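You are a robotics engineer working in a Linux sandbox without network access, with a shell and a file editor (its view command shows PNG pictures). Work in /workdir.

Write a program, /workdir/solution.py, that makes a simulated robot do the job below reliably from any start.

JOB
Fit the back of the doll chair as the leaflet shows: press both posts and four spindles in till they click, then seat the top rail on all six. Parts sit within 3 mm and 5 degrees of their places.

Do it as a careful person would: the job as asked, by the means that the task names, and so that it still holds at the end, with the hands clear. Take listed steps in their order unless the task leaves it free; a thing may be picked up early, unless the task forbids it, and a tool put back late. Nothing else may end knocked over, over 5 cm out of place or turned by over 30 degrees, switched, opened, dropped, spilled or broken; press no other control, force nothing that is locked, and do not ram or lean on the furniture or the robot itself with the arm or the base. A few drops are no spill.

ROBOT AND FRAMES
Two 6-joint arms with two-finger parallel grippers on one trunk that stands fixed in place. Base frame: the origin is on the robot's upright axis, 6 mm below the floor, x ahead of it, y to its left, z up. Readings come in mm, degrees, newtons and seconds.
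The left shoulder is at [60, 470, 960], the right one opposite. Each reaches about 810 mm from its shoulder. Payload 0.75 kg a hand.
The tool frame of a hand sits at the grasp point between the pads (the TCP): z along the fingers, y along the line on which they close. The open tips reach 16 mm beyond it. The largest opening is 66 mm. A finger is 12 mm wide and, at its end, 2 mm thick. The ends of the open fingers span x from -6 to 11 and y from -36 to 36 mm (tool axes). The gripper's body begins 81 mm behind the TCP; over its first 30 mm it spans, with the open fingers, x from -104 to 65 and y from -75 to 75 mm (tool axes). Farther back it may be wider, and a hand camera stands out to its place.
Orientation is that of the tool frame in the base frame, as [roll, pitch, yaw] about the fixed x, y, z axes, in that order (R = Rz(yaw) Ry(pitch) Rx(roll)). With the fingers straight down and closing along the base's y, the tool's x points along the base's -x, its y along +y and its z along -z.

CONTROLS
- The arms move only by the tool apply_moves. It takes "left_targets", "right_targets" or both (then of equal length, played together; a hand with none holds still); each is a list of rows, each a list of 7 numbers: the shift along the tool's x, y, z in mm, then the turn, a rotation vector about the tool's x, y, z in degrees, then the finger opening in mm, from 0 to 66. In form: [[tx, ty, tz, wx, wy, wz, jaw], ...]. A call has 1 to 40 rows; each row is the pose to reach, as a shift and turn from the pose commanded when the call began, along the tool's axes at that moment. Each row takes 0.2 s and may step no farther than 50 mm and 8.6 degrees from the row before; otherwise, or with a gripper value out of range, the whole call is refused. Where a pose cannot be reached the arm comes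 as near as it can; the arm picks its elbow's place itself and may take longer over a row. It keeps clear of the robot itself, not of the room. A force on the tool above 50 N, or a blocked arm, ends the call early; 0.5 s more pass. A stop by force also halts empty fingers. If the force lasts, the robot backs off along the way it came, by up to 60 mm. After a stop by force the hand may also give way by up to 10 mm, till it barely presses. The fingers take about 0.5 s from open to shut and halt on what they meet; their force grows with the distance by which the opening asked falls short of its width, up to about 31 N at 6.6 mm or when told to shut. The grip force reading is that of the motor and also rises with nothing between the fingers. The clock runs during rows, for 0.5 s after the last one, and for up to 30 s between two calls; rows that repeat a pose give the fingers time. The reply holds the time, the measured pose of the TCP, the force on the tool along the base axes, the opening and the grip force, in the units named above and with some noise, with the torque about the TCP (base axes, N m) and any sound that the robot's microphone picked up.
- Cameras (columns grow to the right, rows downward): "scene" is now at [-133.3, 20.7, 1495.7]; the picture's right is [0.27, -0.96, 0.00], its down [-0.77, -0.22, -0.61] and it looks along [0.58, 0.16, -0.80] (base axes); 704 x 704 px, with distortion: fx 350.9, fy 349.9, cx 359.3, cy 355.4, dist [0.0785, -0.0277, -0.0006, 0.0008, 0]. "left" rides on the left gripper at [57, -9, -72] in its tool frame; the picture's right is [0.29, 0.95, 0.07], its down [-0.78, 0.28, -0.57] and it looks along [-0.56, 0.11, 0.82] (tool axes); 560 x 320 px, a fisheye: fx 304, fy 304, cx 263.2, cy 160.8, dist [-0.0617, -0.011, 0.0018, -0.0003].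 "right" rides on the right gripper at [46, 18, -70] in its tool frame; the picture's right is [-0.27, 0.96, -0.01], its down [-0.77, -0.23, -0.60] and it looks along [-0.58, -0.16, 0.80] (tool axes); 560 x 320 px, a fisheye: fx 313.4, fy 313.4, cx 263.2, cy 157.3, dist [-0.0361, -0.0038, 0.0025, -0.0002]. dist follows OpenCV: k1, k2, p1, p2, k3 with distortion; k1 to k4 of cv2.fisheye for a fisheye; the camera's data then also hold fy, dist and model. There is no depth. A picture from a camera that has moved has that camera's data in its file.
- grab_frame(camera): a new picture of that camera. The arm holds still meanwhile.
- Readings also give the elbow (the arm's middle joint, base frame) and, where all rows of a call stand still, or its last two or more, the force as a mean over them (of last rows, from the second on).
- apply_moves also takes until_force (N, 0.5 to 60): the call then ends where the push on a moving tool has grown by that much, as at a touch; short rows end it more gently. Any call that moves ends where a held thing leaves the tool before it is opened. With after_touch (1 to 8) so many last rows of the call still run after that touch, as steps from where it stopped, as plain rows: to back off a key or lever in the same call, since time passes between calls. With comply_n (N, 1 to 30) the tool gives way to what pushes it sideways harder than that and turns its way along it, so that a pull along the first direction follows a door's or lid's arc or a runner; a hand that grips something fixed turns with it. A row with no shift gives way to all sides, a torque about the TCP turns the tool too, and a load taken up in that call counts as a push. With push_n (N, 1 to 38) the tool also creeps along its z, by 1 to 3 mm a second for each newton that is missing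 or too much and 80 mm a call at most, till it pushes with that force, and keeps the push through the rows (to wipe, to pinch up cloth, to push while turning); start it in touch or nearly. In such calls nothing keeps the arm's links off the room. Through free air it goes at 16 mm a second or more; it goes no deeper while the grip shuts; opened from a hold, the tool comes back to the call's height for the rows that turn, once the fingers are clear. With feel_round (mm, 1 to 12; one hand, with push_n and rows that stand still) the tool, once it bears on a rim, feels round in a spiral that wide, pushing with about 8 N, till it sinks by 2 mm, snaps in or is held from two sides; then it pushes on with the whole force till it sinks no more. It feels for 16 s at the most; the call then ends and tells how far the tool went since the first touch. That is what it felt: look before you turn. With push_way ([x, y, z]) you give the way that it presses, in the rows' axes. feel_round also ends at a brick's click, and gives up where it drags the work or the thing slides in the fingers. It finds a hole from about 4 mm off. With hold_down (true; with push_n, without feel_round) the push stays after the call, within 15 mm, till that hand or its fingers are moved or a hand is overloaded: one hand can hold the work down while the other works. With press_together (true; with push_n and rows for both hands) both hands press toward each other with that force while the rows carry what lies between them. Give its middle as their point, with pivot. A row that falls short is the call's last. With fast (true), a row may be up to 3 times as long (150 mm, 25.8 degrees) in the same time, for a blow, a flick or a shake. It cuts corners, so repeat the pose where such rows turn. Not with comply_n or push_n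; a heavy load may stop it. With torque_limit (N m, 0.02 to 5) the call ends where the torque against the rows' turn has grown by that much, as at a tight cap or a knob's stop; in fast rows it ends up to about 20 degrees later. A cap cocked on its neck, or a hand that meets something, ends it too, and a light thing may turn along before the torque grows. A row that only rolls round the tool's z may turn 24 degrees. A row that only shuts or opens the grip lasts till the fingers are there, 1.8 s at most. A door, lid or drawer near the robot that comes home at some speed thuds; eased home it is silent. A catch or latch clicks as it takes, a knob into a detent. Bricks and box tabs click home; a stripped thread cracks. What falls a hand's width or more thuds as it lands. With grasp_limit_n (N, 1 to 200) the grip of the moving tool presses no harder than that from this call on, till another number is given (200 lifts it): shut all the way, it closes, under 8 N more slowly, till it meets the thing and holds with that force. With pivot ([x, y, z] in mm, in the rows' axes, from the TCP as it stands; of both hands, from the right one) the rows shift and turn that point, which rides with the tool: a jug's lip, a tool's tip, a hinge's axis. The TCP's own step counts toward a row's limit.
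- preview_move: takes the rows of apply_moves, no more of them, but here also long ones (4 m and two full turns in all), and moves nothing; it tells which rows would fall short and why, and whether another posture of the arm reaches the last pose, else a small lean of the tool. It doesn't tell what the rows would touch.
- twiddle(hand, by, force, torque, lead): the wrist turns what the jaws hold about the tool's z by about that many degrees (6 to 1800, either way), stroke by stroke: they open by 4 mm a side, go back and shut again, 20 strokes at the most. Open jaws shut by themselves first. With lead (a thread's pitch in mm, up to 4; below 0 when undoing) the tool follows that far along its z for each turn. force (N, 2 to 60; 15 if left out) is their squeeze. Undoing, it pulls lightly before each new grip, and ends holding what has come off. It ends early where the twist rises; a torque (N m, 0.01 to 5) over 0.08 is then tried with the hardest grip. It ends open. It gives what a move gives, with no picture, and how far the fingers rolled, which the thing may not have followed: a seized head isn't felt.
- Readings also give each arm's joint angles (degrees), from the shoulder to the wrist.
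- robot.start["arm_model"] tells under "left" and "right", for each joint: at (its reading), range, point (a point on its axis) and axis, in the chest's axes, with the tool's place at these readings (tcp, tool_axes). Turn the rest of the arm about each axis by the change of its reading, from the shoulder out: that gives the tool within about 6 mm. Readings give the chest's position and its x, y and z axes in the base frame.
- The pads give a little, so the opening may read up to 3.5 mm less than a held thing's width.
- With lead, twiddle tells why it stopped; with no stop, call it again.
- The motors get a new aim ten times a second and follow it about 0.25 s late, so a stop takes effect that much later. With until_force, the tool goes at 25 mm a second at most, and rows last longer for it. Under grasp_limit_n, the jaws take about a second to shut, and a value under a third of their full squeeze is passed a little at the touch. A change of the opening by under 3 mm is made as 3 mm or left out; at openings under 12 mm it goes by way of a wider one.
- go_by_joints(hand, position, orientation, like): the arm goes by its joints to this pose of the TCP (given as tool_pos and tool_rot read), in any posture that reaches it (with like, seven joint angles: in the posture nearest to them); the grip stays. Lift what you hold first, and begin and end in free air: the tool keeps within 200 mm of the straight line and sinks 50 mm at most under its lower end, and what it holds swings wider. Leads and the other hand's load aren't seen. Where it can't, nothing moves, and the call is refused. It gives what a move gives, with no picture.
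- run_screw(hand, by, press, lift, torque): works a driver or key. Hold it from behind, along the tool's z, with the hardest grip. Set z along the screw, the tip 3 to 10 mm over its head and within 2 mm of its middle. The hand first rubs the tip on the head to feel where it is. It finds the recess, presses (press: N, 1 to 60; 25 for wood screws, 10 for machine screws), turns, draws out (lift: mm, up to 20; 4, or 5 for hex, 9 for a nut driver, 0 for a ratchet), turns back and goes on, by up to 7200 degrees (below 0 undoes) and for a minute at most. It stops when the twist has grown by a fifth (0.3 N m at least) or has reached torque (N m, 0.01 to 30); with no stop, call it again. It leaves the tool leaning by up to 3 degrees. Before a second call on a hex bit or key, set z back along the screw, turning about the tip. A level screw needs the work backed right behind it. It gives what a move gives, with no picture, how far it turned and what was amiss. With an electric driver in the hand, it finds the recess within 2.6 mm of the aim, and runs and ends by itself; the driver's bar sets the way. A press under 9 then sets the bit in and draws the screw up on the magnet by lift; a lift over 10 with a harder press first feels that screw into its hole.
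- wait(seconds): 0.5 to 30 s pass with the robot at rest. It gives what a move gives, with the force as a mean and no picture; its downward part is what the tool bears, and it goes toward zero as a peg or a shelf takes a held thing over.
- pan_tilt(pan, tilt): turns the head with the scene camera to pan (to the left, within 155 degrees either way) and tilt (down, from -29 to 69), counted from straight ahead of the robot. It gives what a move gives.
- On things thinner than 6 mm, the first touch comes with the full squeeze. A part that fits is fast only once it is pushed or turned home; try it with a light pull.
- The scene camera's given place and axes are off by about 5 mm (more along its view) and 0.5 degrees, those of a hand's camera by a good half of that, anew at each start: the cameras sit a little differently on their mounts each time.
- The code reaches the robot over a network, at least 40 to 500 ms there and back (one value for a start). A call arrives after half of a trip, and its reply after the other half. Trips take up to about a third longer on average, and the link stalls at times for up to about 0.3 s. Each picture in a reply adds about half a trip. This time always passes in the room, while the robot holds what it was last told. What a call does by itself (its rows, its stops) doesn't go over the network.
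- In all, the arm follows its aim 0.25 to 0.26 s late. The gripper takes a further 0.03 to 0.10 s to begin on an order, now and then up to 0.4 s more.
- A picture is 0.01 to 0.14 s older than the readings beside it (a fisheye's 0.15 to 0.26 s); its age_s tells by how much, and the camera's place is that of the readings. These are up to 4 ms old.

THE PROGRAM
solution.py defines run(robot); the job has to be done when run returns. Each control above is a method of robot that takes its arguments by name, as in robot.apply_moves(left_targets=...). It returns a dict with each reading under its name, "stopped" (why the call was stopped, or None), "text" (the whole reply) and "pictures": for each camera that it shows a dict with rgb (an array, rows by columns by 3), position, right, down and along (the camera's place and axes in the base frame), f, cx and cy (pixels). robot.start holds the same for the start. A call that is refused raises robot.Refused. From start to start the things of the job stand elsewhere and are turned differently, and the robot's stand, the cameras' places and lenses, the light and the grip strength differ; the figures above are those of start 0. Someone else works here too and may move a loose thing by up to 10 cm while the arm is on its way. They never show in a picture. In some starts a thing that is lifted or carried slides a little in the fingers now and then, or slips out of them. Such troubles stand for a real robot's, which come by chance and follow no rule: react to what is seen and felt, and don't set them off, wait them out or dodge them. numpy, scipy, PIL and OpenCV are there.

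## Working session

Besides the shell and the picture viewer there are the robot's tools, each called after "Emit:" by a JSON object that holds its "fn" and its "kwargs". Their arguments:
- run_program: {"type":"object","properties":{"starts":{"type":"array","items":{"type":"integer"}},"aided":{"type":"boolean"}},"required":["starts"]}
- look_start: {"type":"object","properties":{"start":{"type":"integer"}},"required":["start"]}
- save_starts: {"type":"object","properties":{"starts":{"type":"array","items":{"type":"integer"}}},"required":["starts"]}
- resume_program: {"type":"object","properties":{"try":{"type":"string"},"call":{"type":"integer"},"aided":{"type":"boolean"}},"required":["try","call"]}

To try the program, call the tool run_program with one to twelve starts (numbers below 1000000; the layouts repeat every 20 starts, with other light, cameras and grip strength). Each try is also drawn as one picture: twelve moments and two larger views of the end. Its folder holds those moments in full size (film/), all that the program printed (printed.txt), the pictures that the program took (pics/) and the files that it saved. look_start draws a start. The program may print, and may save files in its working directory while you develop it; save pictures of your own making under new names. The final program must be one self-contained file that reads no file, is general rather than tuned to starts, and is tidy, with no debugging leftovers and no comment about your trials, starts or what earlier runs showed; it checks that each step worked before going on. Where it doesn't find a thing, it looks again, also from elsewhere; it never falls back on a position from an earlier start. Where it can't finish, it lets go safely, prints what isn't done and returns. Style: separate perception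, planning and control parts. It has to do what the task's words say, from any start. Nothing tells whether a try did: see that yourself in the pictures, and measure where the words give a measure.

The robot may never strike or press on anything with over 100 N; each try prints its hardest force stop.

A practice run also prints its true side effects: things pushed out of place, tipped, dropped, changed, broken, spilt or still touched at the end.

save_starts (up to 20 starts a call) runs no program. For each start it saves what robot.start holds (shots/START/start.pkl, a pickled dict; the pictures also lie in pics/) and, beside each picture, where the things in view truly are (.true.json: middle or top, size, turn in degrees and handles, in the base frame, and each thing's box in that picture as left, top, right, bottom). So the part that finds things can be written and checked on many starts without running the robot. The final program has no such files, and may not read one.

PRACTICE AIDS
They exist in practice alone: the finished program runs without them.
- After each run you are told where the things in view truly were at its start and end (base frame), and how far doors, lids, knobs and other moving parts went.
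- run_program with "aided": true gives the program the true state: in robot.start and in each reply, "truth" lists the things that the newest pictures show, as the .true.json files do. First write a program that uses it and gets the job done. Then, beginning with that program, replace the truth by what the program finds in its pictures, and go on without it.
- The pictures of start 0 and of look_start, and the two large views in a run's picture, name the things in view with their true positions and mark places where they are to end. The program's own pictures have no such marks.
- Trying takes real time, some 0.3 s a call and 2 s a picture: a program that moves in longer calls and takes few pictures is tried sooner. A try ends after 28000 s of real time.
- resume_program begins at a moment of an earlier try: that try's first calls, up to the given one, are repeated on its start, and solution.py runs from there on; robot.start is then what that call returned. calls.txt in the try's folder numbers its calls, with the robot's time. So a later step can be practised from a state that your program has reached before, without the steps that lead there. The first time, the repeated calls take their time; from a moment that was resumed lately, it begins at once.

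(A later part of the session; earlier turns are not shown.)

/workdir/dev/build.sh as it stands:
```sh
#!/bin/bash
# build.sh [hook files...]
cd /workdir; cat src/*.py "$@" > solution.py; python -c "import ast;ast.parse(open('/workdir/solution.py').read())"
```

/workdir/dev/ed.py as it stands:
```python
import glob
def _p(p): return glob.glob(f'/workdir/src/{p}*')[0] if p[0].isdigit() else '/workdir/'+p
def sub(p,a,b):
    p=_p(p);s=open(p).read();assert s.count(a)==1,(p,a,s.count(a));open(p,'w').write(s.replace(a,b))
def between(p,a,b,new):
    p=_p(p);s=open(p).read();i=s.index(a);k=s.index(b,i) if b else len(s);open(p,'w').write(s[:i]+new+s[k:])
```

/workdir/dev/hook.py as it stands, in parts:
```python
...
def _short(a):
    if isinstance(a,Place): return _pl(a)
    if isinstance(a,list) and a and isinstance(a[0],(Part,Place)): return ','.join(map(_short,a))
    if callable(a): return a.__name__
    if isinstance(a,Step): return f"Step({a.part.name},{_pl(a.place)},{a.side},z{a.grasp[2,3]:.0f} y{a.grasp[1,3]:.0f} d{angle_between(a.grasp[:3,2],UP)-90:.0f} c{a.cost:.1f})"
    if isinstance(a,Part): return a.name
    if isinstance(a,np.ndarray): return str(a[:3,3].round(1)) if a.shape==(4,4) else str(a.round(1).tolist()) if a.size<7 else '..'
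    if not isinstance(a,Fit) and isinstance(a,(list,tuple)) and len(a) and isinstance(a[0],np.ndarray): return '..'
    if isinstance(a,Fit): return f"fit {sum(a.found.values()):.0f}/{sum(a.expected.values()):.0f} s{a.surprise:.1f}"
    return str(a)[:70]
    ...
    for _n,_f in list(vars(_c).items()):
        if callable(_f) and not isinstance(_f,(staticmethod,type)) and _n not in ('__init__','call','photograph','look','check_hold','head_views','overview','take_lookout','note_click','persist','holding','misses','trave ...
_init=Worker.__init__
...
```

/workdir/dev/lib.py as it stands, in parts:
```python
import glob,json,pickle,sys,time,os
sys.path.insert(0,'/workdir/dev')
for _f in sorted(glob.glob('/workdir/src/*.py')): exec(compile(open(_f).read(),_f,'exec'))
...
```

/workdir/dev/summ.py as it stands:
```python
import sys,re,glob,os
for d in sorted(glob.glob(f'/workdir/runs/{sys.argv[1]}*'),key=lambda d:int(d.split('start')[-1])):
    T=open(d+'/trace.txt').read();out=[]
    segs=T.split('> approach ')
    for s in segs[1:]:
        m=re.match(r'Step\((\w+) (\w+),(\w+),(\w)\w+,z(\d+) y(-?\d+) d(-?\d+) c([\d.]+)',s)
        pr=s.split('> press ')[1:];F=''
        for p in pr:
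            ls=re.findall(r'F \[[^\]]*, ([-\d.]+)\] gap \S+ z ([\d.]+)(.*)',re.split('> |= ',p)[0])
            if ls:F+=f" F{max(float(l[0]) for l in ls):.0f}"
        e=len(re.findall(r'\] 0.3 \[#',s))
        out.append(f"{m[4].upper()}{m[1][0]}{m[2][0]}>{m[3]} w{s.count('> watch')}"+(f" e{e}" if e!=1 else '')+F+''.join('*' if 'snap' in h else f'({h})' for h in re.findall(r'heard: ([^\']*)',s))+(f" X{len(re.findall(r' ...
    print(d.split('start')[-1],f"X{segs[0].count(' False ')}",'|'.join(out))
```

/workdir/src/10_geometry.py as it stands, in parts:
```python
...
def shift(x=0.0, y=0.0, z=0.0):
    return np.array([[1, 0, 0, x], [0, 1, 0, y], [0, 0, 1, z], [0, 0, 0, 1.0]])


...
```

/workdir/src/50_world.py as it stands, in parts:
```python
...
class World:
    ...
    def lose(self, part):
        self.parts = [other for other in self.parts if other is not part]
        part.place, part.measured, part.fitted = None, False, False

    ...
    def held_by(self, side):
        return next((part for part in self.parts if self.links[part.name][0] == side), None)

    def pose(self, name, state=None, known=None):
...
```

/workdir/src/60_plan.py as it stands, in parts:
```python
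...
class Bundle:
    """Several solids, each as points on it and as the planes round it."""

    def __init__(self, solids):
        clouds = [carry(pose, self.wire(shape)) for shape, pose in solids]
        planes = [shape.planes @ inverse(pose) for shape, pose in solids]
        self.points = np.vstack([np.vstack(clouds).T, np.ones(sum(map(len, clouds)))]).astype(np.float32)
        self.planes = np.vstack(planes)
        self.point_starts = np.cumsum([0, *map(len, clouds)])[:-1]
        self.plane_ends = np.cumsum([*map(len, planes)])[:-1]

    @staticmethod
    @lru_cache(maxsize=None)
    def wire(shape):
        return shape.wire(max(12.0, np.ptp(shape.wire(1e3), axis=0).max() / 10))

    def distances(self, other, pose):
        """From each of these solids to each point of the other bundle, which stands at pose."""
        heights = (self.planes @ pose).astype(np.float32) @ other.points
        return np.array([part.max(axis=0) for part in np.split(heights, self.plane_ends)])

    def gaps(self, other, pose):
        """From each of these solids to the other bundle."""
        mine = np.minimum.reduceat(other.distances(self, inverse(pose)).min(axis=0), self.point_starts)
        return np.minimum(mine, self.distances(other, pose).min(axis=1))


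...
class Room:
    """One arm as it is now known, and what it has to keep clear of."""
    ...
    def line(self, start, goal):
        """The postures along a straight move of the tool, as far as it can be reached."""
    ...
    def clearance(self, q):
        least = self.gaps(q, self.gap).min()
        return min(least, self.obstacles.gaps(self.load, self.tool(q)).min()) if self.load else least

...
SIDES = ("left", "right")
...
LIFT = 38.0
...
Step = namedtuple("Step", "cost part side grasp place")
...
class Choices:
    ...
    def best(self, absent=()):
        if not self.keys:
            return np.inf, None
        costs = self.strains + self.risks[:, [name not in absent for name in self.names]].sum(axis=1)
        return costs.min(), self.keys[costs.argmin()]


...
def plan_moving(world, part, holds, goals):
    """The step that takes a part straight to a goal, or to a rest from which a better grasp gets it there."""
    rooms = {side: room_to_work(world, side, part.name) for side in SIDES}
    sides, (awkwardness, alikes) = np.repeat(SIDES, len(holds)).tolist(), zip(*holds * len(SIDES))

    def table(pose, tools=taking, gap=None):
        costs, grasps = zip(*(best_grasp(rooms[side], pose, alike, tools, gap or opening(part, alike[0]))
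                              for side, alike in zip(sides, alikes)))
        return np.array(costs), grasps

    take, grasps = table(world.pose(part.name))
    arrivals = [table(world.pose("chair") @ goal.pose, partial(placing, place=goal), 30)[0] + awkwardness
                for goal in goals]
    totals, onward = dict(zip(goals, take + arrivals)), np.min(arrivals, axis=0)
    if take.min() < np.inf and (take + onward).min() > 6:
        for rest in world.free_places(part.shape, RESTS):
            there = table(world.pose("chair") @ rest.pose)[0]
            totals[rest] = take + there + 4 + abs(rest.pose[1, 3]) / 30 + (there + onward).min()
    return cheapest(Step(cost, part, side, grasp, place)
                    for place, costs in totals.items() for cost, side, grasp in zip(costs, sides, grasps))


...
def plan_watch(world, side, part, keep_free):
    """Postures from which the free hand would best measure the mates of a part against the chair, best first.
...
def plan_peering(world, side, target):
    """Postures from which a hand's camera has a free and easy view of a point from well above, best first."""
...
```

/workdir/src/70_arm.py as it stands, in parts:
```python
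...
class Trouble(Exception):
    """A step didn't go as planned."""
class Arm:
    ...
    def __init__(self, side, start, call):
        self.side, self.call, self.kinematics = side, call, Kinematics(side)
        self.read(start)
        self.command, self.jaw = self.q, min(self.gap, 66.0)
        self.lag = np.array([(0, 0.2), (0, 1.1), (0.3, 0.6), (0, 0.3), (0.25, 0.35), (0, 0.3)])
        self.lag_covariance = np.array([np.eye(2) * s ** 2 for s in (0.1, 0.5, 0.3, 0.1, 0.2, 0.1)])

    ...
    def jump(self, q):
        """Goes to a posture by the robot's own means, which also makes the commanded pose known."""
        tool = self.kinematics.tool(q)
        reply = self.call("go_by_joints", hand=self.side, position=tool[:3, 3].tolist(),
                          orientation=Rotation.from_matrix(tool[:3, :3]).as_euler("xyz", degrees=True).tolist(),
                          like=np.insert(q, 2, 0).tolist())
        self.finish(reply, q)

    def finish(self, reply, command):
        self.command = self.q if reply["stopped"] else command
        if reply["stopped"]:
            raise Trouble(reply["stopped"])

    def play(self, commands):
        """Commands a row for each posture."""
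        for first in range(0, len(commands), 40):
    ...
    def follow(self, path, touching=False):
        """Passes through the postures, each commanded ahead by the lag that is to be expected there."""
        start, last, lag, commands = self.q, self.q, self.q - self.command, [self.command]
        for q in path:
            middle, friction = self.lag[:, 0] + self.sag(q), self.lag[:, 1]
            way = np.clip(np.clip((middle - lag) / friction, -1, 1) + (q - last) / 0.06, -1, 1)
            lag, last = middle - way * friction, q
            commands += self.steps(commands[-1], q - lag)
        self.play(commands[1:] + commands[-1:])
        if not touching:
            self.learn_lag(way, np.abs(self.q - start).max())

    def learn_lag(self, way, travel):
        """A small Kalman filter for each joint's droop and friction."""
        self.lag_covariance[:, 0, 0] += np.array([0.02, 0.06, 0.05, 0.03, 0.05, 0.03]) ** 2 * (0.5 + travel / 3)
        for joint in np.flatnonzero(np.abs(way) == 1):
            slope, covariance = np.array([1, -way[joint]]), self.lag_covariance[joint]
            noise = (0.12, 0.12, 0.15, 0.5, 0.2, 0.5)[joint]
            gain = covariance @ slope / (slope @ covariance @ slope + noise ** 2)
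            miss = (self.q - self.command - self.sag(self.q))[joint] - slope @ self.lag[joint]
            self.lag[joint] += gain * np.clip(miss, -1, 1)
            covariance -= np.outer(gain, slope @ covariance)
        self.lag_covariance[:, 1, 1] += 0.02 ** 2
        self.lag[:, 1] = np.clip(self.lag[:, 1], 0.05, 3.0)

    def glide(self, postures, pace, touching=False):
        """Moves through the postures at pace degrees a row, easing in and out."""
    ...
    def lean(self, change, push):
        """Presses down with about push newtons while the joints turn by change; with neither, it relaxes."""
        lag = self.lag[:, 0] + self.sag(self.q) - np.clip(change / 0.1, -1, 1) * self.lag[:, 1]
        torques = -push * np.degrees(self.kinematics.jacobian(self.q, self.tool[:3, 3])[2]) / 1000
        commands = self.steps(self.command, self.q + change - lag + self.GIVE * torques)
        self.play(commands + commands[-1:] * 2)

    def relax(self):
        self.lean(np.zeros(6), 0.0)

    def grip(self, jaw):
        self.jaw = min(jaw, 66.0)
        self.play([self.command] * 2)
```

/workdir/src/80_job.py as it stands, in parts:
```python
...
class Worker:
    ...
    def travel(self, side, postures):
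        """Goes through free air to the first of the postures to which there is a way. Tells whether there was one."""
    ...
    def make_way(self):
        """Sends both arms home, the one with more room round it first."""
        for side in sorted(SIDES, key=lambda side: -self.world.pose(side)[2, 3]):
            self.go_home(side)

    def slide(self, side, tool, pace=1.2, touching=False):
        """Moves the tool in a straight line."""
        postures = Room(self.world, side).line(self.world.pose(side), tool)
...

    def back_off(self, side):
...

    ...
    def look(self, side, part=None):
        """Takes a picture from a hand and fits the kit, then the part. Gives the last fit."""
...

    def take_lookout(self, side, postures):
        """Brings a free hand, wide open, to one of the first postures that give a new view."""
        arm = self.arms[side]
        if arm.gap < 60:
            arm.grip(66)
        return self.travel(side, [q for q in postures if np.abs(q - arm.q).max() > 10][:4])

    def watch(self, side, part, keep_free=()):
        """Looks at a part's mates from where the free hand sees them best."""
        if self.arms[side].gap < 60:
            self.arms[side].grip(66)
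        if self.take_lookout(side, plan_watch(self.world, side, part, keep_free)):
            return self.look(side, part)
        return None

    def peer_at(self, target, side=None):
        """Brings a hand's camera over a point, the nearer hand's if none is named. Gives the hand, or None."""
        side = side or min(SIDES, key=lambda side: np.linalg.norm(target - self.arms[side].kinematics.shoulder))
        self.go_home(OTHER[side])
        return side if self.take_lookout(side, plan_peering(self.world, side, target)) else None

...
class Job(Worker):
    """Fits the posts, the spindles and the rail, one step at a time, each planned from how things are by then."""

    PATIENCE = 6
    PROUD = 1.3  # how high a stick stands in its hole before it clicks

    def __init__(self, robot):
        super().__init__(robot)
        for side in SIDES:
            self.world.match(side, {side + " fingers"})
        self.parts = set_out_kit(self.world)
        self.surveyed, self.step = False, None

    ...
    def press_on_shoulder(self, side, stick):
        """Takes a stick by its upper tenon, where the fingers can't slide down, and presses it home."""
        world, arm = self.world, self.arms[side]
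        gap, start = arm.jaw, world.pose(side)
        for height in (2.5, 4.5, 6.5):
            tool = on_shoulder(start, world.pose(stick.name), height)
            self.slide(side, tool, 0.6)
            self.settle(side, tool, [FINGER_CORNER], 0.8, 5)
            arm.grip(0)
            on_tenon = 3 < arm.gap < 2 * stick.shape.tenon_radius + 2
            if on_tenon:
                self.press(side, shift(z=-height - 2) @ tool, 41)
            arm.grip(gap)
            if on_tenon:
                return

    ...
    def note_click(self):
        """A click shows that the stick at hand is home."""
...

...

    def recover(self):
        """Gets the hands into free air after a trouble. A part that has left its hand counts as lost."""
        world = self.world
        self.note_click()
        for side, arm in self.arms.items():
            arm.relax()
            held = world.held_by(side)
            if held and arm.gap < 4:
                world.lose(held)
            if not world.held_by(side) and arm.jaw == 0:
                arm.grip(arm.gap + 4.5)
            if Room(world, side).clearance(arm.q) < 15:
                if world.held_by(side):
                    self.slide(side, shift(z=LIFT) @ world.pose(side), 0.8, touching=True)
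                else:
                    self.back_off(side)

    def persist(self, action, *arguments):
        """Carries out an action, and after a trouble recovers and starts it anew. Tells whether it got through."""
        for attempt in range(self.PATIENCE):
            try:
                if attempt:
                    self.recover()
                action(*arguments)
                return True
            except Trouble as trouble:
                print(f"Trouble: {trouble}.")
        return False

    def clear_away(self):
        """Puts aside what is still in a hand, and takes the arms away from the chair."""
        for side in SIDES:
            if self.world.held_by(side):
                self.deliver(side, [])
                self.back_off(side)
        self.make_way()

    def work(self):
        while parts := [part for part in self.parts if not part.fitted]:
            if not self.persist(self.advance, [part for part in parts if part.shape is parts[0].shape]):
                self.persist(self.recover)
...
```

```bash
cd /workdir && cat > /tmp/e1.py <<'EOF'
import sys;sys.path.insert(0,'/workdir/dev')
from ed import *
sub('70','''        self.command, self.jaw = self.q, min(self.gap, 66.0)
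''','''        self.command, self.jaw, self.command_known = self.q, min(self.gap, 66.0), False
''')
sub('70','''        self.finish(reply, q)

    def finish(self, reply, command):
        self.command = self.q if reply["stopped"] else command
        if reply["stopped"]:
            raise Trouble(reply["stopped"])
''','''        self.finish(reply, q)
        self.command_known = True

    def finish(self, reply, command):
        self.command = command
        if reply["stopped"]:
            self.command, self.command_known = self.q - self.droop(self.q), False
            raise Trouble(reply["stopped"])
''')
sub('70','''    @staticmethod
    def sag(q):
        return np.array([0, 1.0 + 0.018 * q[1], 0, 0, 0, 0])
''','''    def droop(self, q):
        """How far the joints would rest from their command if they had no friction."""
        return self.lag[:, 0] + (0, 1.0 + 0.018 * q[1], 0, 0, 0, 0)
''')
sub('70','middle, friction = self.lag[:, 0] + self.sag(q), self.lag[:, 1]','middle, friction = self.droop(q), self.lag[:, 1]')
sub('70','miss = (self.q - self.command - self.sag(self.q))[joint] - slope @ self.lag[joint]','miss = (self.q - self.command - self.droop(self.q))[joint] + way[joint] * self.lag[joint, 1]')
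sub('70','lag = self.lag[:, 0] + self.sag(self.q) - np.clip','lag = self.droop(self.q) - np.clip')
sub('60','(take + onward).min() > 6:','(take + onward).min() > 8:')
sub('60','take + there + 4 + abs','take + there + 5.5 + abs')
sub('80','the one with more room round it first','the higher one first')
sub('80','''    def take_lookout(self, side, postures):
        """Brings a free hand, wide open, to one of the first postures that give a new view."""
        arm = self.arms[side]
        if arm.gap < 60:
            arm.grip(66)
        return self.travel(side, [q for q in postures if np.abs(q - arm.q).max() > 10][:4])

    def watch(self, side, part, keep_free=()):
        """Looks at a part's mates from where the free hand sees them best."""
        if self.arms[side].gap < 60:
            self.arms[side].grip(66)
        if self.take_lookout(side, plan_watch(self.world, side, part, keep_free)):
            return self.look(side, part)
        return None
''','''    def take_lookout(self, side, planner, *arguments):
        """Brings a free hand, wide open, to one of the planner's first postures that give a new view."""
        arm = self.arms[side]
        if arm.gap < 60:
            arm.grip(66)
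        postures = [q for q in planner(self.world, side, *arguments) if np.abs(q - arm.q).max() > 10]
        return self.travel(side, postures[:4])

    def watch(self, side, part, keep_free=()):
        """Looks at a part's mates from where the free hand sees them best."""
        return self.look(side, part) if self.take_lookout(side, plan_watch, part, keep_free) else None
''')
sub('80','self.take_lookout(side, plan_peering(self.world, side, target))','self.take_lookout(side, plan_peering, target)')
sub('80','''    PATIENCE = 6
''','''    PATIENCE, MOST_STEPS = 6, 16
''')
sub('80','self.surveyed, self.step = False, None','self.surveyed, self.step = False, Step(0.0, None, None, None, None)')
sub('80','@ tool, 41)','@ tool, 43)')
between('80','    def recover(self):',None,'''    def recover(self):
        """Gets the hands into free air after a trouble. A part that has left its hand counts as lost."""
        world = self.world
        self.note_click()
        for side, arm in self.arms.items():
            arm.relax()
            held = world.held_by(side)
            if held and arm.gap < 4:
                world.lose(held)
            if not world.held_by(side) and arm.jaw == 0:
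                arm.grip(arm.gap + 4.5)
            if Room(world, side).clearance(arm.q) < 15:
                if world.held_by(side):
                    self.slide(side, shift(z=LIFT) @ world.pose(side), 0.8, touching=True)
                else:
                    self.back_off(side)
            if not arm.command_known:
                arm.jump(arm.command)

    def persist(self, action, *arguments):
        """Carries out an action, and after a trouble recovers and starts it anew. Tells whether it got through."""
        for attempt in range(self.PATIENCE):
            try:
                if attempt:
                    self.recover()
                action(*arguments)
                return True
            except (Trouble, ArithmeticError, ValueError, cv2.error) as trouble:
                print(f"Trouble: {trouble}.")
        return False

    def put_down(self, side):
        """Lowers the held part onto whatever is under it, and opens the hand."""
        world, arm, room = self.world, self.arms[side], Room(self.world, side)
        way = room.line(world.pose(side), shift(z=-400) @ world.pose(side))
        arm.glide([arm.q, *itertools.takewhile(lambda q: room.clearance(q) > 0, way)], 1.2, touching=True)
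        world.lose(world.held_by(side))
        arm.grip(arm.gap + 14)

    def empty_hands(self, get_rid):
        for side in filter(self.world.held_by, SIDES):
            get_rid(side)
            self.back_off(side)

    def give_up(self):
        """Puts what is still in a hand back into a stand or onto the seat; failing that, down where it is."""
        self.persist(self.recover)
        if not self.persist(self.empty_hands, partial(self.deliver, places=[])):
            self.persist(self.empty_hands, self.put_down)

    def undone(self):
        return [part for part in self.parts if not part.fitted]

    def work(self):
        for _ in range(self.MOST_STEPS):
            parts = self.undone()
            if parts and not self.persist(self.advance, [part for part in parts if part.shape is parts[0].shape]):
                self.give_up()
                break
        self.persist(self.make_way)
        left = ", ".join(part.name for part in self.undone())
        print(f"Not fitted: {left}." if left else "All six sticks have clicked home and the top rail is seated.")


def run(robot):
    Job(robot).work()
''')
EOF
python /tmp/e1.py && sed -i "s/'persist','holding'/'persist','undone','holding'/" dev/hook.py && sed -i "s/if callable(a): return a.__name__/if callable(a): return getattr(a,'__name__','f')/" dev/hook.py && dev/build.sh dev/hook.py
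```

```text
(no output)
```

Emit:
{"fn": "run_program", "kwargs": {"starts": [13000,14002,15003,16006,17007,18008,19011,20014,21012,22005,23013,24017]}}

```text
start 13000: the program ran to its end; ended at 559 s after 289 calls; force stops 0; side effects: none; picture: runs/014_start13000/film.png
truly, at the start (base frame, mm): top rail middle [431.0, 339.0, 785.0], turned 84.0 degrees; back post middle [310.0, 364.0, 829.0], turned 92.0 degrees; back post middle [330.0, 290.0, 829.0], turned -105.0 degrees; spindle middle [417.0, -43.0, 829.0], turned 3.0 degrees; spindle middle [436.0, -117.0, 829.0], turned 164.0 degrees; spindle middle [509.0, -18.0, 829.0], turned 107.0 degrees; spindle middle [528.0, -92.0, 829.0], turned 23.0 degrees; doll chair middle [459.0, 136.0, 819.0], turned -75.0 degrees; folded teal t-shirt middle [597.0, -523.0, 775.0]; folded teal t-shirt middle [605.0, -522.0, 756.0]; chair work board middle [440.0, 132.0, 764.0], turned -75.0 degrees
truly, at the end (base frame, mm): top rail middle [513.0, 150.0, 987.0], turned 105.0 degrees; back post middle [529.0, 87.0, 920.0], turned 169.0 degrees; back post middle [496.0, 213.0, 920.0], turned -54.0 degrees; spindle middle [522.0, 114.0, 920.0], turned 1.0 degrees; spindle middle [509.0, 162.0, 920.0], turned -176.0 degrees; spindle middle [516.0, 138.0, 920.0], turned 85.0 degrees; spindle middle [503.0, 186.0, 920.0], turned 65.0 degrees; doll chair middle [459.0, 136.0, 820.0], turned -75.0 degrees; chair work board middle [440.0, 131.0, 764.0], turned -75.0 degrees
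All six sticks have clicked home and the top rail is seated.
END calls 289 t 558.5 cpu 63

start 14002: the program ran to its end; ended at 696 s after 310 calls; force stops 0; side effects: none; picture: runs/014_start14002/film.png
truly, at the start (base frame, mm): top rail middle [419.0, 337.0, 781.0], turned -74.0 degrees; back post middle [292.0, 363.0, 827.0], turned 136.0 degrees; back post middle [300.0, 284.0, 827.0], turned -44.0 degrees; spindle middle [339.0, -71.0, 827.0], turned 161.0 degrees; spindle middle [347.0, -150.0, 827.0], turned -19.0 degrees; spindle middle [437.0, -61.0, 827.0], turned -69.0 degrees; spindle middle [446.0, -140.0, 827.0], turned -119.0 degrees; doll chair middle [409.0, 106.0, 817.0], turned -84.0 degrees; folded teal t-shirt middle [430.0, -609.0, 770.0]; folded teal t-shirt middle [431.0, -601.0, 750.0]; chair work board middle [390.0, 104.0, 759.0], turned -84.0 degrees
truly, at the end (base frame, mm): top rail middle [467.0, 112.0, 990.0], turned -84.0 degrees; back post middle [474.0, 45.0, 921.0], turned -172.0 degrees; back post middle [460.0, 179.0, 921.0], turned 0.0 degrees; spindle middle [471.0, 74.0, 921.0], turned 156.0 degrees; spindle middle [465.0, 125.0, 921.0], turned -2.0 degrees; spindle middle [468.0, 99.0, 921.0], turned -85.0 degrees; spindle middle [463.0, 151.0, 921.0], turned -78.0 degrees; doll chair middle [410.0, 106.0, 817.0], turned -84.0 degrees; chair work board middle [390.0, 104.0, 759.0], turned -84.0 degrees
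All six sticks have clicked home and the top rail is seated.
END calls 310 t 695.6 cpu 80

start 15003: the program ran to its end; ended at 721 s after 311 calls; force stops 0; side effects: none; picture: runs/014_start15003/film.png
truly, at the start (base frame, mm): top rail middle [523.0, 164.0, 776.0], turned -66.0 degrees; back post middle [390.0, 249.0, 822.0], turned -1.0 degrees; back post middle [388.0, 170.0, 822.0], turned 45.0 degrees; spindle middle [375.0, -186.0, 822.0], turned 179.0 degrees; spindle middle [373.0, -265.0, 822.0], turned 76.0 degrees; spindle middle [474.0, -189.0, 822.0], turned 115.0 degrees; spindle middle [472.0, -268.0, 822.0], turned 163.0 degrees; doll chair middle [470.0, -21.0, 812.0], turned -92.0 degrees; chair work board middle [450.0, -20.0, 755.0], turned -92.0 degrees
truly, at the end (base frame, mm): top rail middle [528.0, -24.0, 985.0], turned -92.0 degrees; back post middle [530.0, 44.0, 916.0], turned -18.0 degrees; back post middle [525.0, -90.0, 916.0], turned -9.0 degrees; spindle middle [527.0, -36.0, 916.0], turned -164.0 degrees; spindle middle [528.0, -10.0, 916.0], turned 61.0 degrees; spindle middle [526.0, -61.0, 916.0], turned 28.0 degrees; spindle middle [529.0, 16.0, 916.0], turned 99.0 degrees; doll chair middle [470.0, -21.0, 812.0], turned -92.0 degrees
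All six sticks have clicked home and the top rail is seated.
END calls 311 t 721.1 cpu 72

start 16006: the program ran to its end; ended at 646 s after 298 calls; force stops 0; side effects: none; picture: runs/014_start16006/film.png
truly, at the start (base frame, mm): top rail middle [518.0, 294.0, 788.0], turned -87.0 degrees; back post middle [407.0, 360.0, 833.0], turned -179.0 degrees; back post middle [411.0, 282.0, 833.0], turned -85.0 degrees; spindle middle [428.0, -70.0, 833.0], turned 45.0 degrees; spindle middle [432.0, -149.0, 833.0], turned -157.0 degrees; spindle middle [526.0, -66.0, 833.0], turned 168.0 degrees; spindle middle [530.0, -144.0, 833.0], turned -118.0 degrees; doll chair middle [508.0, 100.0, 823.0], turned -87.0 degrees; folded teal t-shirt middle [512.0, -600.0, 777.0]; folded teal t-shirt middle [518.0, -594.0, 757.0]; chair work board middle [489.0, 99.0, 767.0], turned -87.0 degrees
truly, at the end (base frame, mm): top rail middle [565.0, 102.0, 994.0], turned -87.0 degrees; back post middle [568.0, 36.0, 926.0], turned -168.0 degrees; back post middle [562.0, 169.0, 926.0], turned -46.0 degrees; spindle middle [563.0, 141.0, 926.0], turned 66.0 degrees; spindle middle [567.0, 65.0, 926.0], turned -124.0 degrees; spindle middle [564.0, 116.0, 926.0], turned -146.0 degrees; spindle middle [566.0, 90.0, 926.0], turned -176.0 degrees; doll chair middle [508.0, 100.0, 823.0], turned -87.0 degrees
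All six sticks have clicked home and the top rail is seated.
END calls 298 t 645.4 cpu 66

start 17007: the program ran to its end; ended at 605 s after 293 calls; force stops 0; side effects: none; picture: runs/014_start17007/film.png
truly, at the start (base frame, mm): top rail middle [447.0, 258.0, 782.0], turned 3.0 degrees; back post middle [319.0, 309.0, 825.0], turned 100.0 degrees; back post middle [330.0, 235.0, 825.0], turned 149.0 degrees; spindle middle [382.0, -97.0, 825.0], turned 70.0 degrees; spindle middle [393.0, -171.0, 825.0], turned 60.0 degrees; spindle middle [474.0, -83.0, 825.0], turned 68.0 degrees; spindle middle [486.0, -157.0, 825.0], turned -48.0 degrees; doll chair middle [441.0, 73.0, 815.0], turned -81.0 degrees; chair work board middle [422.0, 70.0, 762.0], turned -81.0 degrees
truly, at the end (base frame, mm): top rail middle [494.0, 81.0, 979.0], turned -81.0 degrees; back post middle [504.0, 18.0, 914.0], turned 163.0 degrees; back post middle [484.0, 144.0, 914.0], turned -166.0 degrees; spindle middle [500.0, 45.0, 914.0], turned 89.0 degrees; spindle middle [489.0, 117.0, 914.0], turned 9.0 degrees; spindle middle [496.0, 69.0, 914.0], turned 16.0 degrees; spindle middle [492.0, 93.0, 914.0], turned -83.0 degrees; doll chair middle [441.0, 73.0, 816.0], turned -81.0 degrees
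All six sticks have clicked home and the top rail is seated.
END calls 293 t 605.1 cpu 82

start 18008: the program ran to its end; ended at 534 s after 261 calls; force stops 0; side effects: none; picture: runs/014_start18008/film.png
truly, at the start (base frame, mm): top rail middle [453.0, 370.0, 783.0], turned -8.0 degrees; back post middle [334.0, 392.0, 826.0], turned -149.0 degrees; back post middle [345.0, 318.0, 826.0], turned 75.0 degrees; spindle middle [395.0, -14.0, 826.0], turned -53.0 degrees; spindle middle [406.0, -87.0, 826.0], turned -151.0 degrees; spindle middle [487.0, 0.0, 826.0], turned 136.0 degrees; spindle middle [498.0, -73.0, 826.0], turned -180.0 degrees; folded teal t-shirt middle [506.0, -565.0, 775.0]; folded teal t-shirt middle [504.0, -557.0, 755.0]; doll chair middle [454.0, 156.0, 817.0], turned -81.0 degrees; chair work board middle [435.0, 153.0, 763.0], turned -81.0 degrees
truly, at the end (base frame, mm): top rail middle [508.0, 163.0, 980.0], turned -81.0 degrees; back post middle [517.0, 101.0, 915.0], turned -104.0 degrees; back post middle [498.0, 226.0, 915.0], turned 102.0 degrees; spindle middle [513.0, 128.0, 915.0], turned -73.0 degrees; spindle middle [506.0, 176.0, 915.0], turned -157.0 degrees; spindle middle [509.0, 152.0, 915.0], turned 107.0 degrees; spindle middle [502.0, 200.0, 915.0], turned -151.0 degrees; doll chair middle [454.0, 156.0, 817.0], turned -81.0 degrees; chair work board middle [436.0, 153.0, 763.0], turned -81.0 degrees; folded teal t-shirt middle [506.0, -565.0, 775.0]
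All six sticks have clicked home and the top rail is seated.
END calls 261 t 533.5 cpu 68

start 19011: the program ran to its end; ended at 640 s after 311 calls; force stops 0; side effects: none; picture: runs/014_start19011/film.png
truly, at the start (base frame, mm): top rail middle [458.0, 314.0, 786.0], turned 94.0 degrees; back post middle [328.0, 349.0, 830.0], turned 19.0 degrees; back post middle [331.0, 272.0, 830.0], turned -50.0 degrees; spindle middle [347.0, -75.0, 830.0], turned -71.0 degrees; spindle middle [351.0, -152.0, 830.0], turned 24.0 degrees; spindle middle [444.0, -71.0, 830.0], turned -93.0 degrees; spindle middle [447.0, -148.0, 830.0], turned -51.0 degrees; doll chair middle [426.0, 93.0, 820.0], turned -87.0 degrees; chair work board middle [407.0, 92.0, 765.0], turned -87.0 degrees
truly, at the end (base frame, mm): top rail middle [483.0, 95.0, 989.0], turned 93.0 degrees; back post middle [486.0, 30.0, 922.0], turned 73.0 degrees; back post middle [480.0, 161.0, 922.0], turned -37.0 degrees; spindle middle [484.0, 58.0, 922.0], turned -76.0 degrees; spindle middle [482.0, 108.0, 922.0], turned 38.0 degrees; spindle middle [483.0, 83.0, 922.0], turned -120.0 degrees; spindle middle [481.0, 133.0, 922.0], turned -9.0 degrees; doll chair middle [427.0, 93.0, 821.0], turned -87.0 degrees; folded teal t-shirt middle [436.0, -605.0, 776.0]; chair work board middle [407.0, 92.0, 765.0], turned -87.0 degrees
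All six sticks have clicked home and the top rail is seated.
END calls 311 t 640.1 cpu 77

start 20014: the program ran to its end; ended at 717 s after 379 calls; force stops 0; side effects: none; picture: runs/014_start20014/film.png
truly, at the start (base frame, mm): top rail middle [476.0, 258.0, 777.0], turned -145.0 degrees; back post middle [355.0, 298.0, 822.0], turned 64.0 degrees; back post middle [354.0, 221.0, 822.0], turned 131.0 degrees; spindle middle [353.0, -125.0, 822.0], turned -76.0 degrees; spindle middle [353.0, -202.0, 822.0], turned 114.0 degrees; spindle middle [449.0, -125.0, 822.0], turned -13.0 degrees; spindle middle [449.0, -202.0, 822.0], turned -87.0 degrees; doll chair middle [440.0, 38.0, 812.0], turned -90.0 degrees; chair work board middle [421.0, 38.0, 757.0], turned -90.0 degrees; chair leaflet middle [705.0, -178.0, 861.0], turned -88.0 degrees
truly, at the end (base frame, mm): top rail middle [497.0, 37.0, 980.0], turned 90.0 degrees; back post middle [496.0, -28.0, 913.0], turned 103.0 degrees; back post middle [496.0, 103.0, 913.0], turned 89.0 degrees; spindle middle [496.0, 0.0, 913.0], turned -41.0 degrees; spindle middle [496.0, 50.0, 913.0], turned 79.0 degrees; spindle middle [496.0, 25.0, 913.0], turned -73.0 degrees; spindle middle [496.0, 75.0, 913.0], turned -140.0 degrees; doll chair middle [440.0, 38.0, 812.0], turned -90.0 degrees
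All six sticks have clicked home and the top rail is seated.
END calls 379 t 717.4 cpu 91

start 21012: the program ran to its end; ended at 800 s after 425 calls; force stops 0; side effects: none; picture: runs/014_start21012/film.png
truly, at the start (base frame, mm): top rail middle [623.0, 240.0, 770.0], turned 88.0 degrees; back post middle [506.0, 331.0, 814.0], turned -153.0 degrees; back post middle [491.0, 257.0, 814.0], turned -157.0 degrees; spindle middle [425.0, -76.0, 814.0], turned 49.0 degrees; spindle middle [410.0, -150.0, 814.0], turned 83.0 degrees; spindle middle [517.0, -95.0, 814.0], turned -159.0 degrees; spindle middle [503.0, -169.0, 814.0], turned 113.0 degrees; folded teal t-shirt middle [337.0, -617.0, 761.0]; folded teal t-shirt middle [345.0, -619.0, 741.0]; doll chair middle [539.0, 64.0, 804.0], turned -101.0 degrees; chair work board middle [521.0, 68.0, 750.0], turned -101.0 degrees
truly, at the end (base frame, mm): top rail middle [594.0, 54.0, 969.0], turned 79.0 degrees; back post middle [581.0, -9.0, 904.0], turned -127.0 degrees; back post middle [606.0, 117.0, 904.0], turned -143.0 degrees; spindle middle [600.0, 90.0, 904.0], turned 72.0 degrees; spindle middle [586.0, 18.0, 904.0], turned 103.0 degrees; spindle middle [591.0, 42.0, 904.0], turned 138.0 degrees; spindle middle [596.0, 66.0, 904.0], turned 64.0 degrees; doll chair middle [540.0, 64.0, 804.0], turned -101.0 degrees; folded teal t-shirt middle [337.0, -617.0, 761.0]
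All six sticks have clicked home and the top rail is seated.
END calls 425 t 800.1 cpu 109

start 22005: the program ran to its end; ended at 738 s after 393 calls; force stops 0; side effects: none; picture: runs/014_start22005/film.png
truly, at the start (base frame, mm): top rail middle [484.0, 136.0, 781.0], turned 24.0 degrees; back post middle [400.0, 216.0, 824.0], turned 14.0 degrees; back post middle [385.0, 143.0, 824.0], turned -126.0 degrees; spindle middle [317.0, -186.0, 824.0], turned 158.0 degrees; spindle middle [302.0, -259.0, 824.0], turned -170.0 degrees; spindle middle [408.0, -205.0, 824.0], turned -55.0 degrees; spindle middle [393.0, -278.0, 824.0], turned 5.0 degrees; doll chair middle [431.0, -48.0, 814.0], turned -102.0 degrees; chair work board middle [413.0, -44.0, 761.0], turned -102.0 degrees; chair leaflet middle [611.0, -368.0, 871.0], turned -100.0 degrees
truly, at the end (base frame, mm): top rail middle [484.0, -58.0, 977.0], turned -102.0 degrees; back post middle [497.0, 4.0, 913.0], turned -18.0 degrees; back post middle [472.0, -121.0, 913.0], turned -178.0 degrees; spindle middle [477.0, -94.0, 913.0], turned -178.0 degrees; spindle middle [492.0, -23.0, 913.0], turned 145.0 degrees; spindle middle [482.0, -70.0, 913.0], turned -122.0 degrees; spindle middle [487.0, -47.0, 913.0], turned -13.0 degrees; chair leaflet middle [611.0, -368.0, 871.0], turned -100.0 degrees; doll chair middle [431.0, -48.0, 815.0], turned -102.0 degrees
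All six sticks have clicked home and the top rail is seated.
END calls 393 t 737.8 cpu 94

start 23013: the program ran to its end; ended at 710 s after 341 calls; force stops 0; side effects: none; picture: runs/014_start23013/film.png
truly, at the start (base frame, mm): top rail middle [509.0, 245.0, 778.0], turned -144.0 degrees; back post middle [391.0, 271.0, 822.0], turned 150.0 degrees; back post middle [397.0, 197.0, 822.0], turned -99.0 degrees; spindle middle [427.0, -138.0, 822.0], turned 104.0 degrees; spindle middle [433.0, -212.0, 822.0], turned 143.0 degrees; spindle middle [520.0, -130.0, 822.0], turned 29.0 degrees; spindle middle [526.0, -204.0, 822.0], turned 111.0 degrees; doll chair middle [497.0, 28.0, 812.0], turned -85.0 degrees; chair work board middle [478.0, 26.0, 758.0], turned -85.0 degrees; folded teal t-shirt middle [617.0, -684.0, 770.0]; folded teal t-shirt middle [613.0, -676.0, 750.0]
truly, at the end (base frame, mm): top rail middle [551.0, 32.0, 976.0], turned 95.0 degrees; back post middle [556.0, -31.0, 911.0], turned -177.0 degrees; back post middle [545.0, 95.0, 911.0], turned -108.0 degrees; spindle middle [552.0, 20.0, 911.0], turned 64.0 degrees; spindle middle [548.0, 69.0, 911.0], turned 96.0 degrees; spindle middle [554.0, -4.0, 911.0], turned -51.0 degrees; spindle middle [550.0, 44.0, 911.0], turned 67.0 degrees; doll chair middle [497.0, 28.0, 812.0], turned -85.0 degrees
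All six sticks have clicked home and the top rail is seated.
END calls 341 t 709.5 cpu 80

start 24017: the program ran to its end; ended at 624 s after 279 calls; force stops 0; side effects: none; picture: runs/014_start24017/film.png
truly, at the start (base frame, mm): top rail middle [488.0, 290.0, 771.0], turned 135.0 degrees; back post middle [349.0, 324.0, 817.0], turned 15.0 degrees; back post middle [355.0, 245.0, 817.0], turned 119.0 degrees; spindle middle [379.0, -110.0, 817.0], turned 78.0 degrees; spindle middle [385.0, -188.0, 817.0], turned -149.0 degrees; spindle middle [478.0, -103.0, 817.0], turned 92.0 degrees; spindle middle [483.0, -181.0, 817.0], turned 148.0 degrees; doll chair middle [456.0, 64.0, 807.0], turned -86.0 degrees; chair work board middle [436.0, 63.0, 750.0], turned -86.0 degrees
truly, at the end (base frame, mm): top rail middle [514.0, 67.0, 979.0], turned 94.0 degrees; back post middle [518.0, 1.0, 911.0], turned 52.0 degrees; back post middle [509.0, 135.0, 911.0], turned 100.0 degrees; spindle middle [516.0, 29.0, 911.0], turned 92.0 degrees; spindle middle [513.0, 81.0, 911.0], turned 154.0 degrees; spindle middle [514.0, 55.0, 911.0], turned 34.0 degrees; spindle middle [511.0, 106.0, 911.0], turned 90.0 degrees; doll chair middle [456.0, 64.0, 807.0], turned -86.0 degrees
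All six sticks have clicked home and the top rail is seated.
END calls 279 t 623.6 cpu 82
```

```bash
cd /workdir; python dev/summ.py 014; cat runs/014*/printed.txt | sort | uniq -c | grep -v END; for d in runs/014*; do grep -A12 "> rail_is_seated" $d/trace.txt | grep "top rail \(fit\|False\|None\)" | sed 's/^ *//' | cut -c1-110; done; mkdir -p src_v014 && cp src/* src_v014/
```

```text
13000 X2 Lp1>h5 w2 e2 F16 F28*|Lp2>h0 w1 F14 F33*|Ls1>h4 w1 F11*|Ls3>h3 w3 F13*|Ls2>h2 w3 F12*|Ls4>h1 w1 F9*|Ltr>C w5 F26
14002 X1 Lp1>h5 w2 F13 F23*|Lp2>h0 w3 F14 F30*|Ls1>h4 w1 F16*|Ls3>h3 w1 F13*|Ls2>h2 w3 F12 F23*|Ls4>h1 w1 F10 F20*|Ltr>C w5 F20
15003 X1 Lp2>h5 w4 e2 F12*|Lp1>h0 w1 F10*|Rs4>h1 w1 F14 F20*|Rs2>h2 w1 F13 F31*|Rs1>h3 w3 F11 F24*|Rs3>h4 w1 F11 F26*|Ltr>C w3 F20
16006 X1 Lp1>h5 w2 F5*|Lp2>h0 w1 F6*|Ls1>h1 w4 F10 F13*|Ls3>h2 w2 F12 F12*|Rs4>h3 w1 F12 F14*|Ls2>h4 w1 F10 F15*|Ltr>C w5 F20
17007 X1 Lp1>h5 w3 F13*|Lp2>h0 w3 F14 F22*|Rs2>h1 w2 F9 F21*|Rs4>h2 w2 F14 F17*|Rs3>h3 w1 F11 F11*|Ls1>h4 w4 F11*|Ltr>C w4 F24
18008 X1 Lp1>h5 w3 F11*|Lp2>h0 w1 F10 F17*|Ls1>h4 w1 F10*|Ls3>h3 w3 F14*|Ls2>h2 w4 F11*|Ls4>h1 w2 F14*|Ltr>C w4 F21
19011 X1 Lp1>h5 w2 F10*|Lp2>h0 w3 F12*|Ls1>h4 w3 F11 F32*|Ls3>h3 w1 F13 F26*|Ls2>h2 w3 F11 F30*|Ls4>h1 w1 F12 F33*|Ltr>C w4 F23
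20014 X1 Lp1>h5 w2 F13 F17*|Lp2>h0 w9 e5 F13 F15*|Rs4>h1 w2 e2 F14 F24*|Rs2>h2 w1 F11 F22*|Rs3>h3 w2 e2 F13 F21*|Ls1>h4 w3 F11 F23*|Ltr>C w4 F19
21012 X1 Lp1>h5 w3 F12 F24*|Lp2>h0 w3 F16 F24*|Ls1>h1 w4 F11 F15*|Rs4>h2 w6 e5 F14 F14*|Rs3>h3 w2 F15 F23* X1|Ls2>h4 w1 F12 F25*|Ltr>r0 w4 F12|Rtr>C w3 F19
22005 X1 Lp2>h5 w4 e2 F10 F23*|Lp1>h0 w2 F15 F23*|Rs2>h1 w2 e2 F13 F32*|Rs4>h2 w1 F12 F28*|Rs3>h3 w3 F12 F30*|Ls1>h4 w1 F10 F24*|Ltr>r6 w1 F9|Rtr>C w3 F18
23013 X1 Lp1>h5 w2 F13 F22*|Lp2>h0 w3 F12 F25*|Rs2>h1 w1 F13 F13*|Rs4>h2 w1 F11*|Rs1>h3 w1 F11 F19*|Rs3>h4 w1 F13 F17*|Ltr>r6 w1 F17|Ltr>C w6 F24
24017 X1 Lp1>h5 w2 F4*|Lp2>h0 w1 F13*|Rs4>h1 w4 e2 F19*|Rs2>h2 w3 F12*|Rs3>h3 w1 F9*|Ls1>h4 w2 F9*|Ltr>C w4 F19
     12 All six sticks have clicked home and the top rail is seated.
#285 left top rail fit 186/225 s2.2  miss [[0.0, -0.5, -0.7], [0.5, -0.5, -0.5]] lean [-0.   0.1] doubt 0.52 (
#306 left top rail fit 153/206 s2.5  miss [[-0.0, -0.3, -2.0], [0.6, -0.3, -0.8]] lean [-0.3  0.5] doubt 0.50 
#307 left top rail fit 188/201 s3.1  miss [[0.5, -0.2, -0.6], [0.1, -0.2, -0.0]] lean [0.6 0.3] doubt 0.52 (0.
#294 left top rail fit 140/157 s2.8  miss [[0.2, -0.4, -1.3], [-0.4, -0.4, -0.1]] lean [0.6 0.5] doubt 0.51 (0
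#289 left top rail fit 192/210 s2.6  miss [[0.6, 0.0, -1.7], [0.5, 0.1, -0.3]] lean [0.5 0.6] doubt 0.50 (0.1s
#257 left top rail fit 208/225 s2.0  miss [[0.1, -0.3, -1.3], [0.6, -0.3, -0.7]] lean [-0.3  0.3] doubt 0.49 (
#307 left top rail fit 203/220 s1.4  miss [[-0.1, -0.2, -1.0], [0.4, -0.2, -0.3]] lean [0.3 0.3] doubt 0.50 (0
#375 left top rail fit 196/216 s2.3  miss [[0.0, -0.3, -1.1], [0.4, -0.3, -0.4]] lean [0.4 0.3] doubt 0.49 (0.
#420 left top rail fit 119/131 s2.4  miss [[0.9, 0.1, -0.6], [0.4, 0.1, 0.1]] lean [0.6 0.3] doubt 0.53 (0.2s)
#388 left top rail fit 131/145 s0.6  miss [[0.4, 0.0, -0.8], [0.1, 0.0, -0.2]] lean [0.4 0.3] doubt 0.54 (0.1s
#337 left top rail fit 149/167 s2.6  miss [[0.6, -0.2, -1.1], [0.4, -0.2, -0.2]] lean [0.5 0.4] doubt 0.52 (0.
#275 left top rail fit 201/220 s3.8  miss [[0.6, -0.2, -1.2], [0.5, -0.2, -0.4]] lean [0.5 0.4] doubt 0.50 (0.
```

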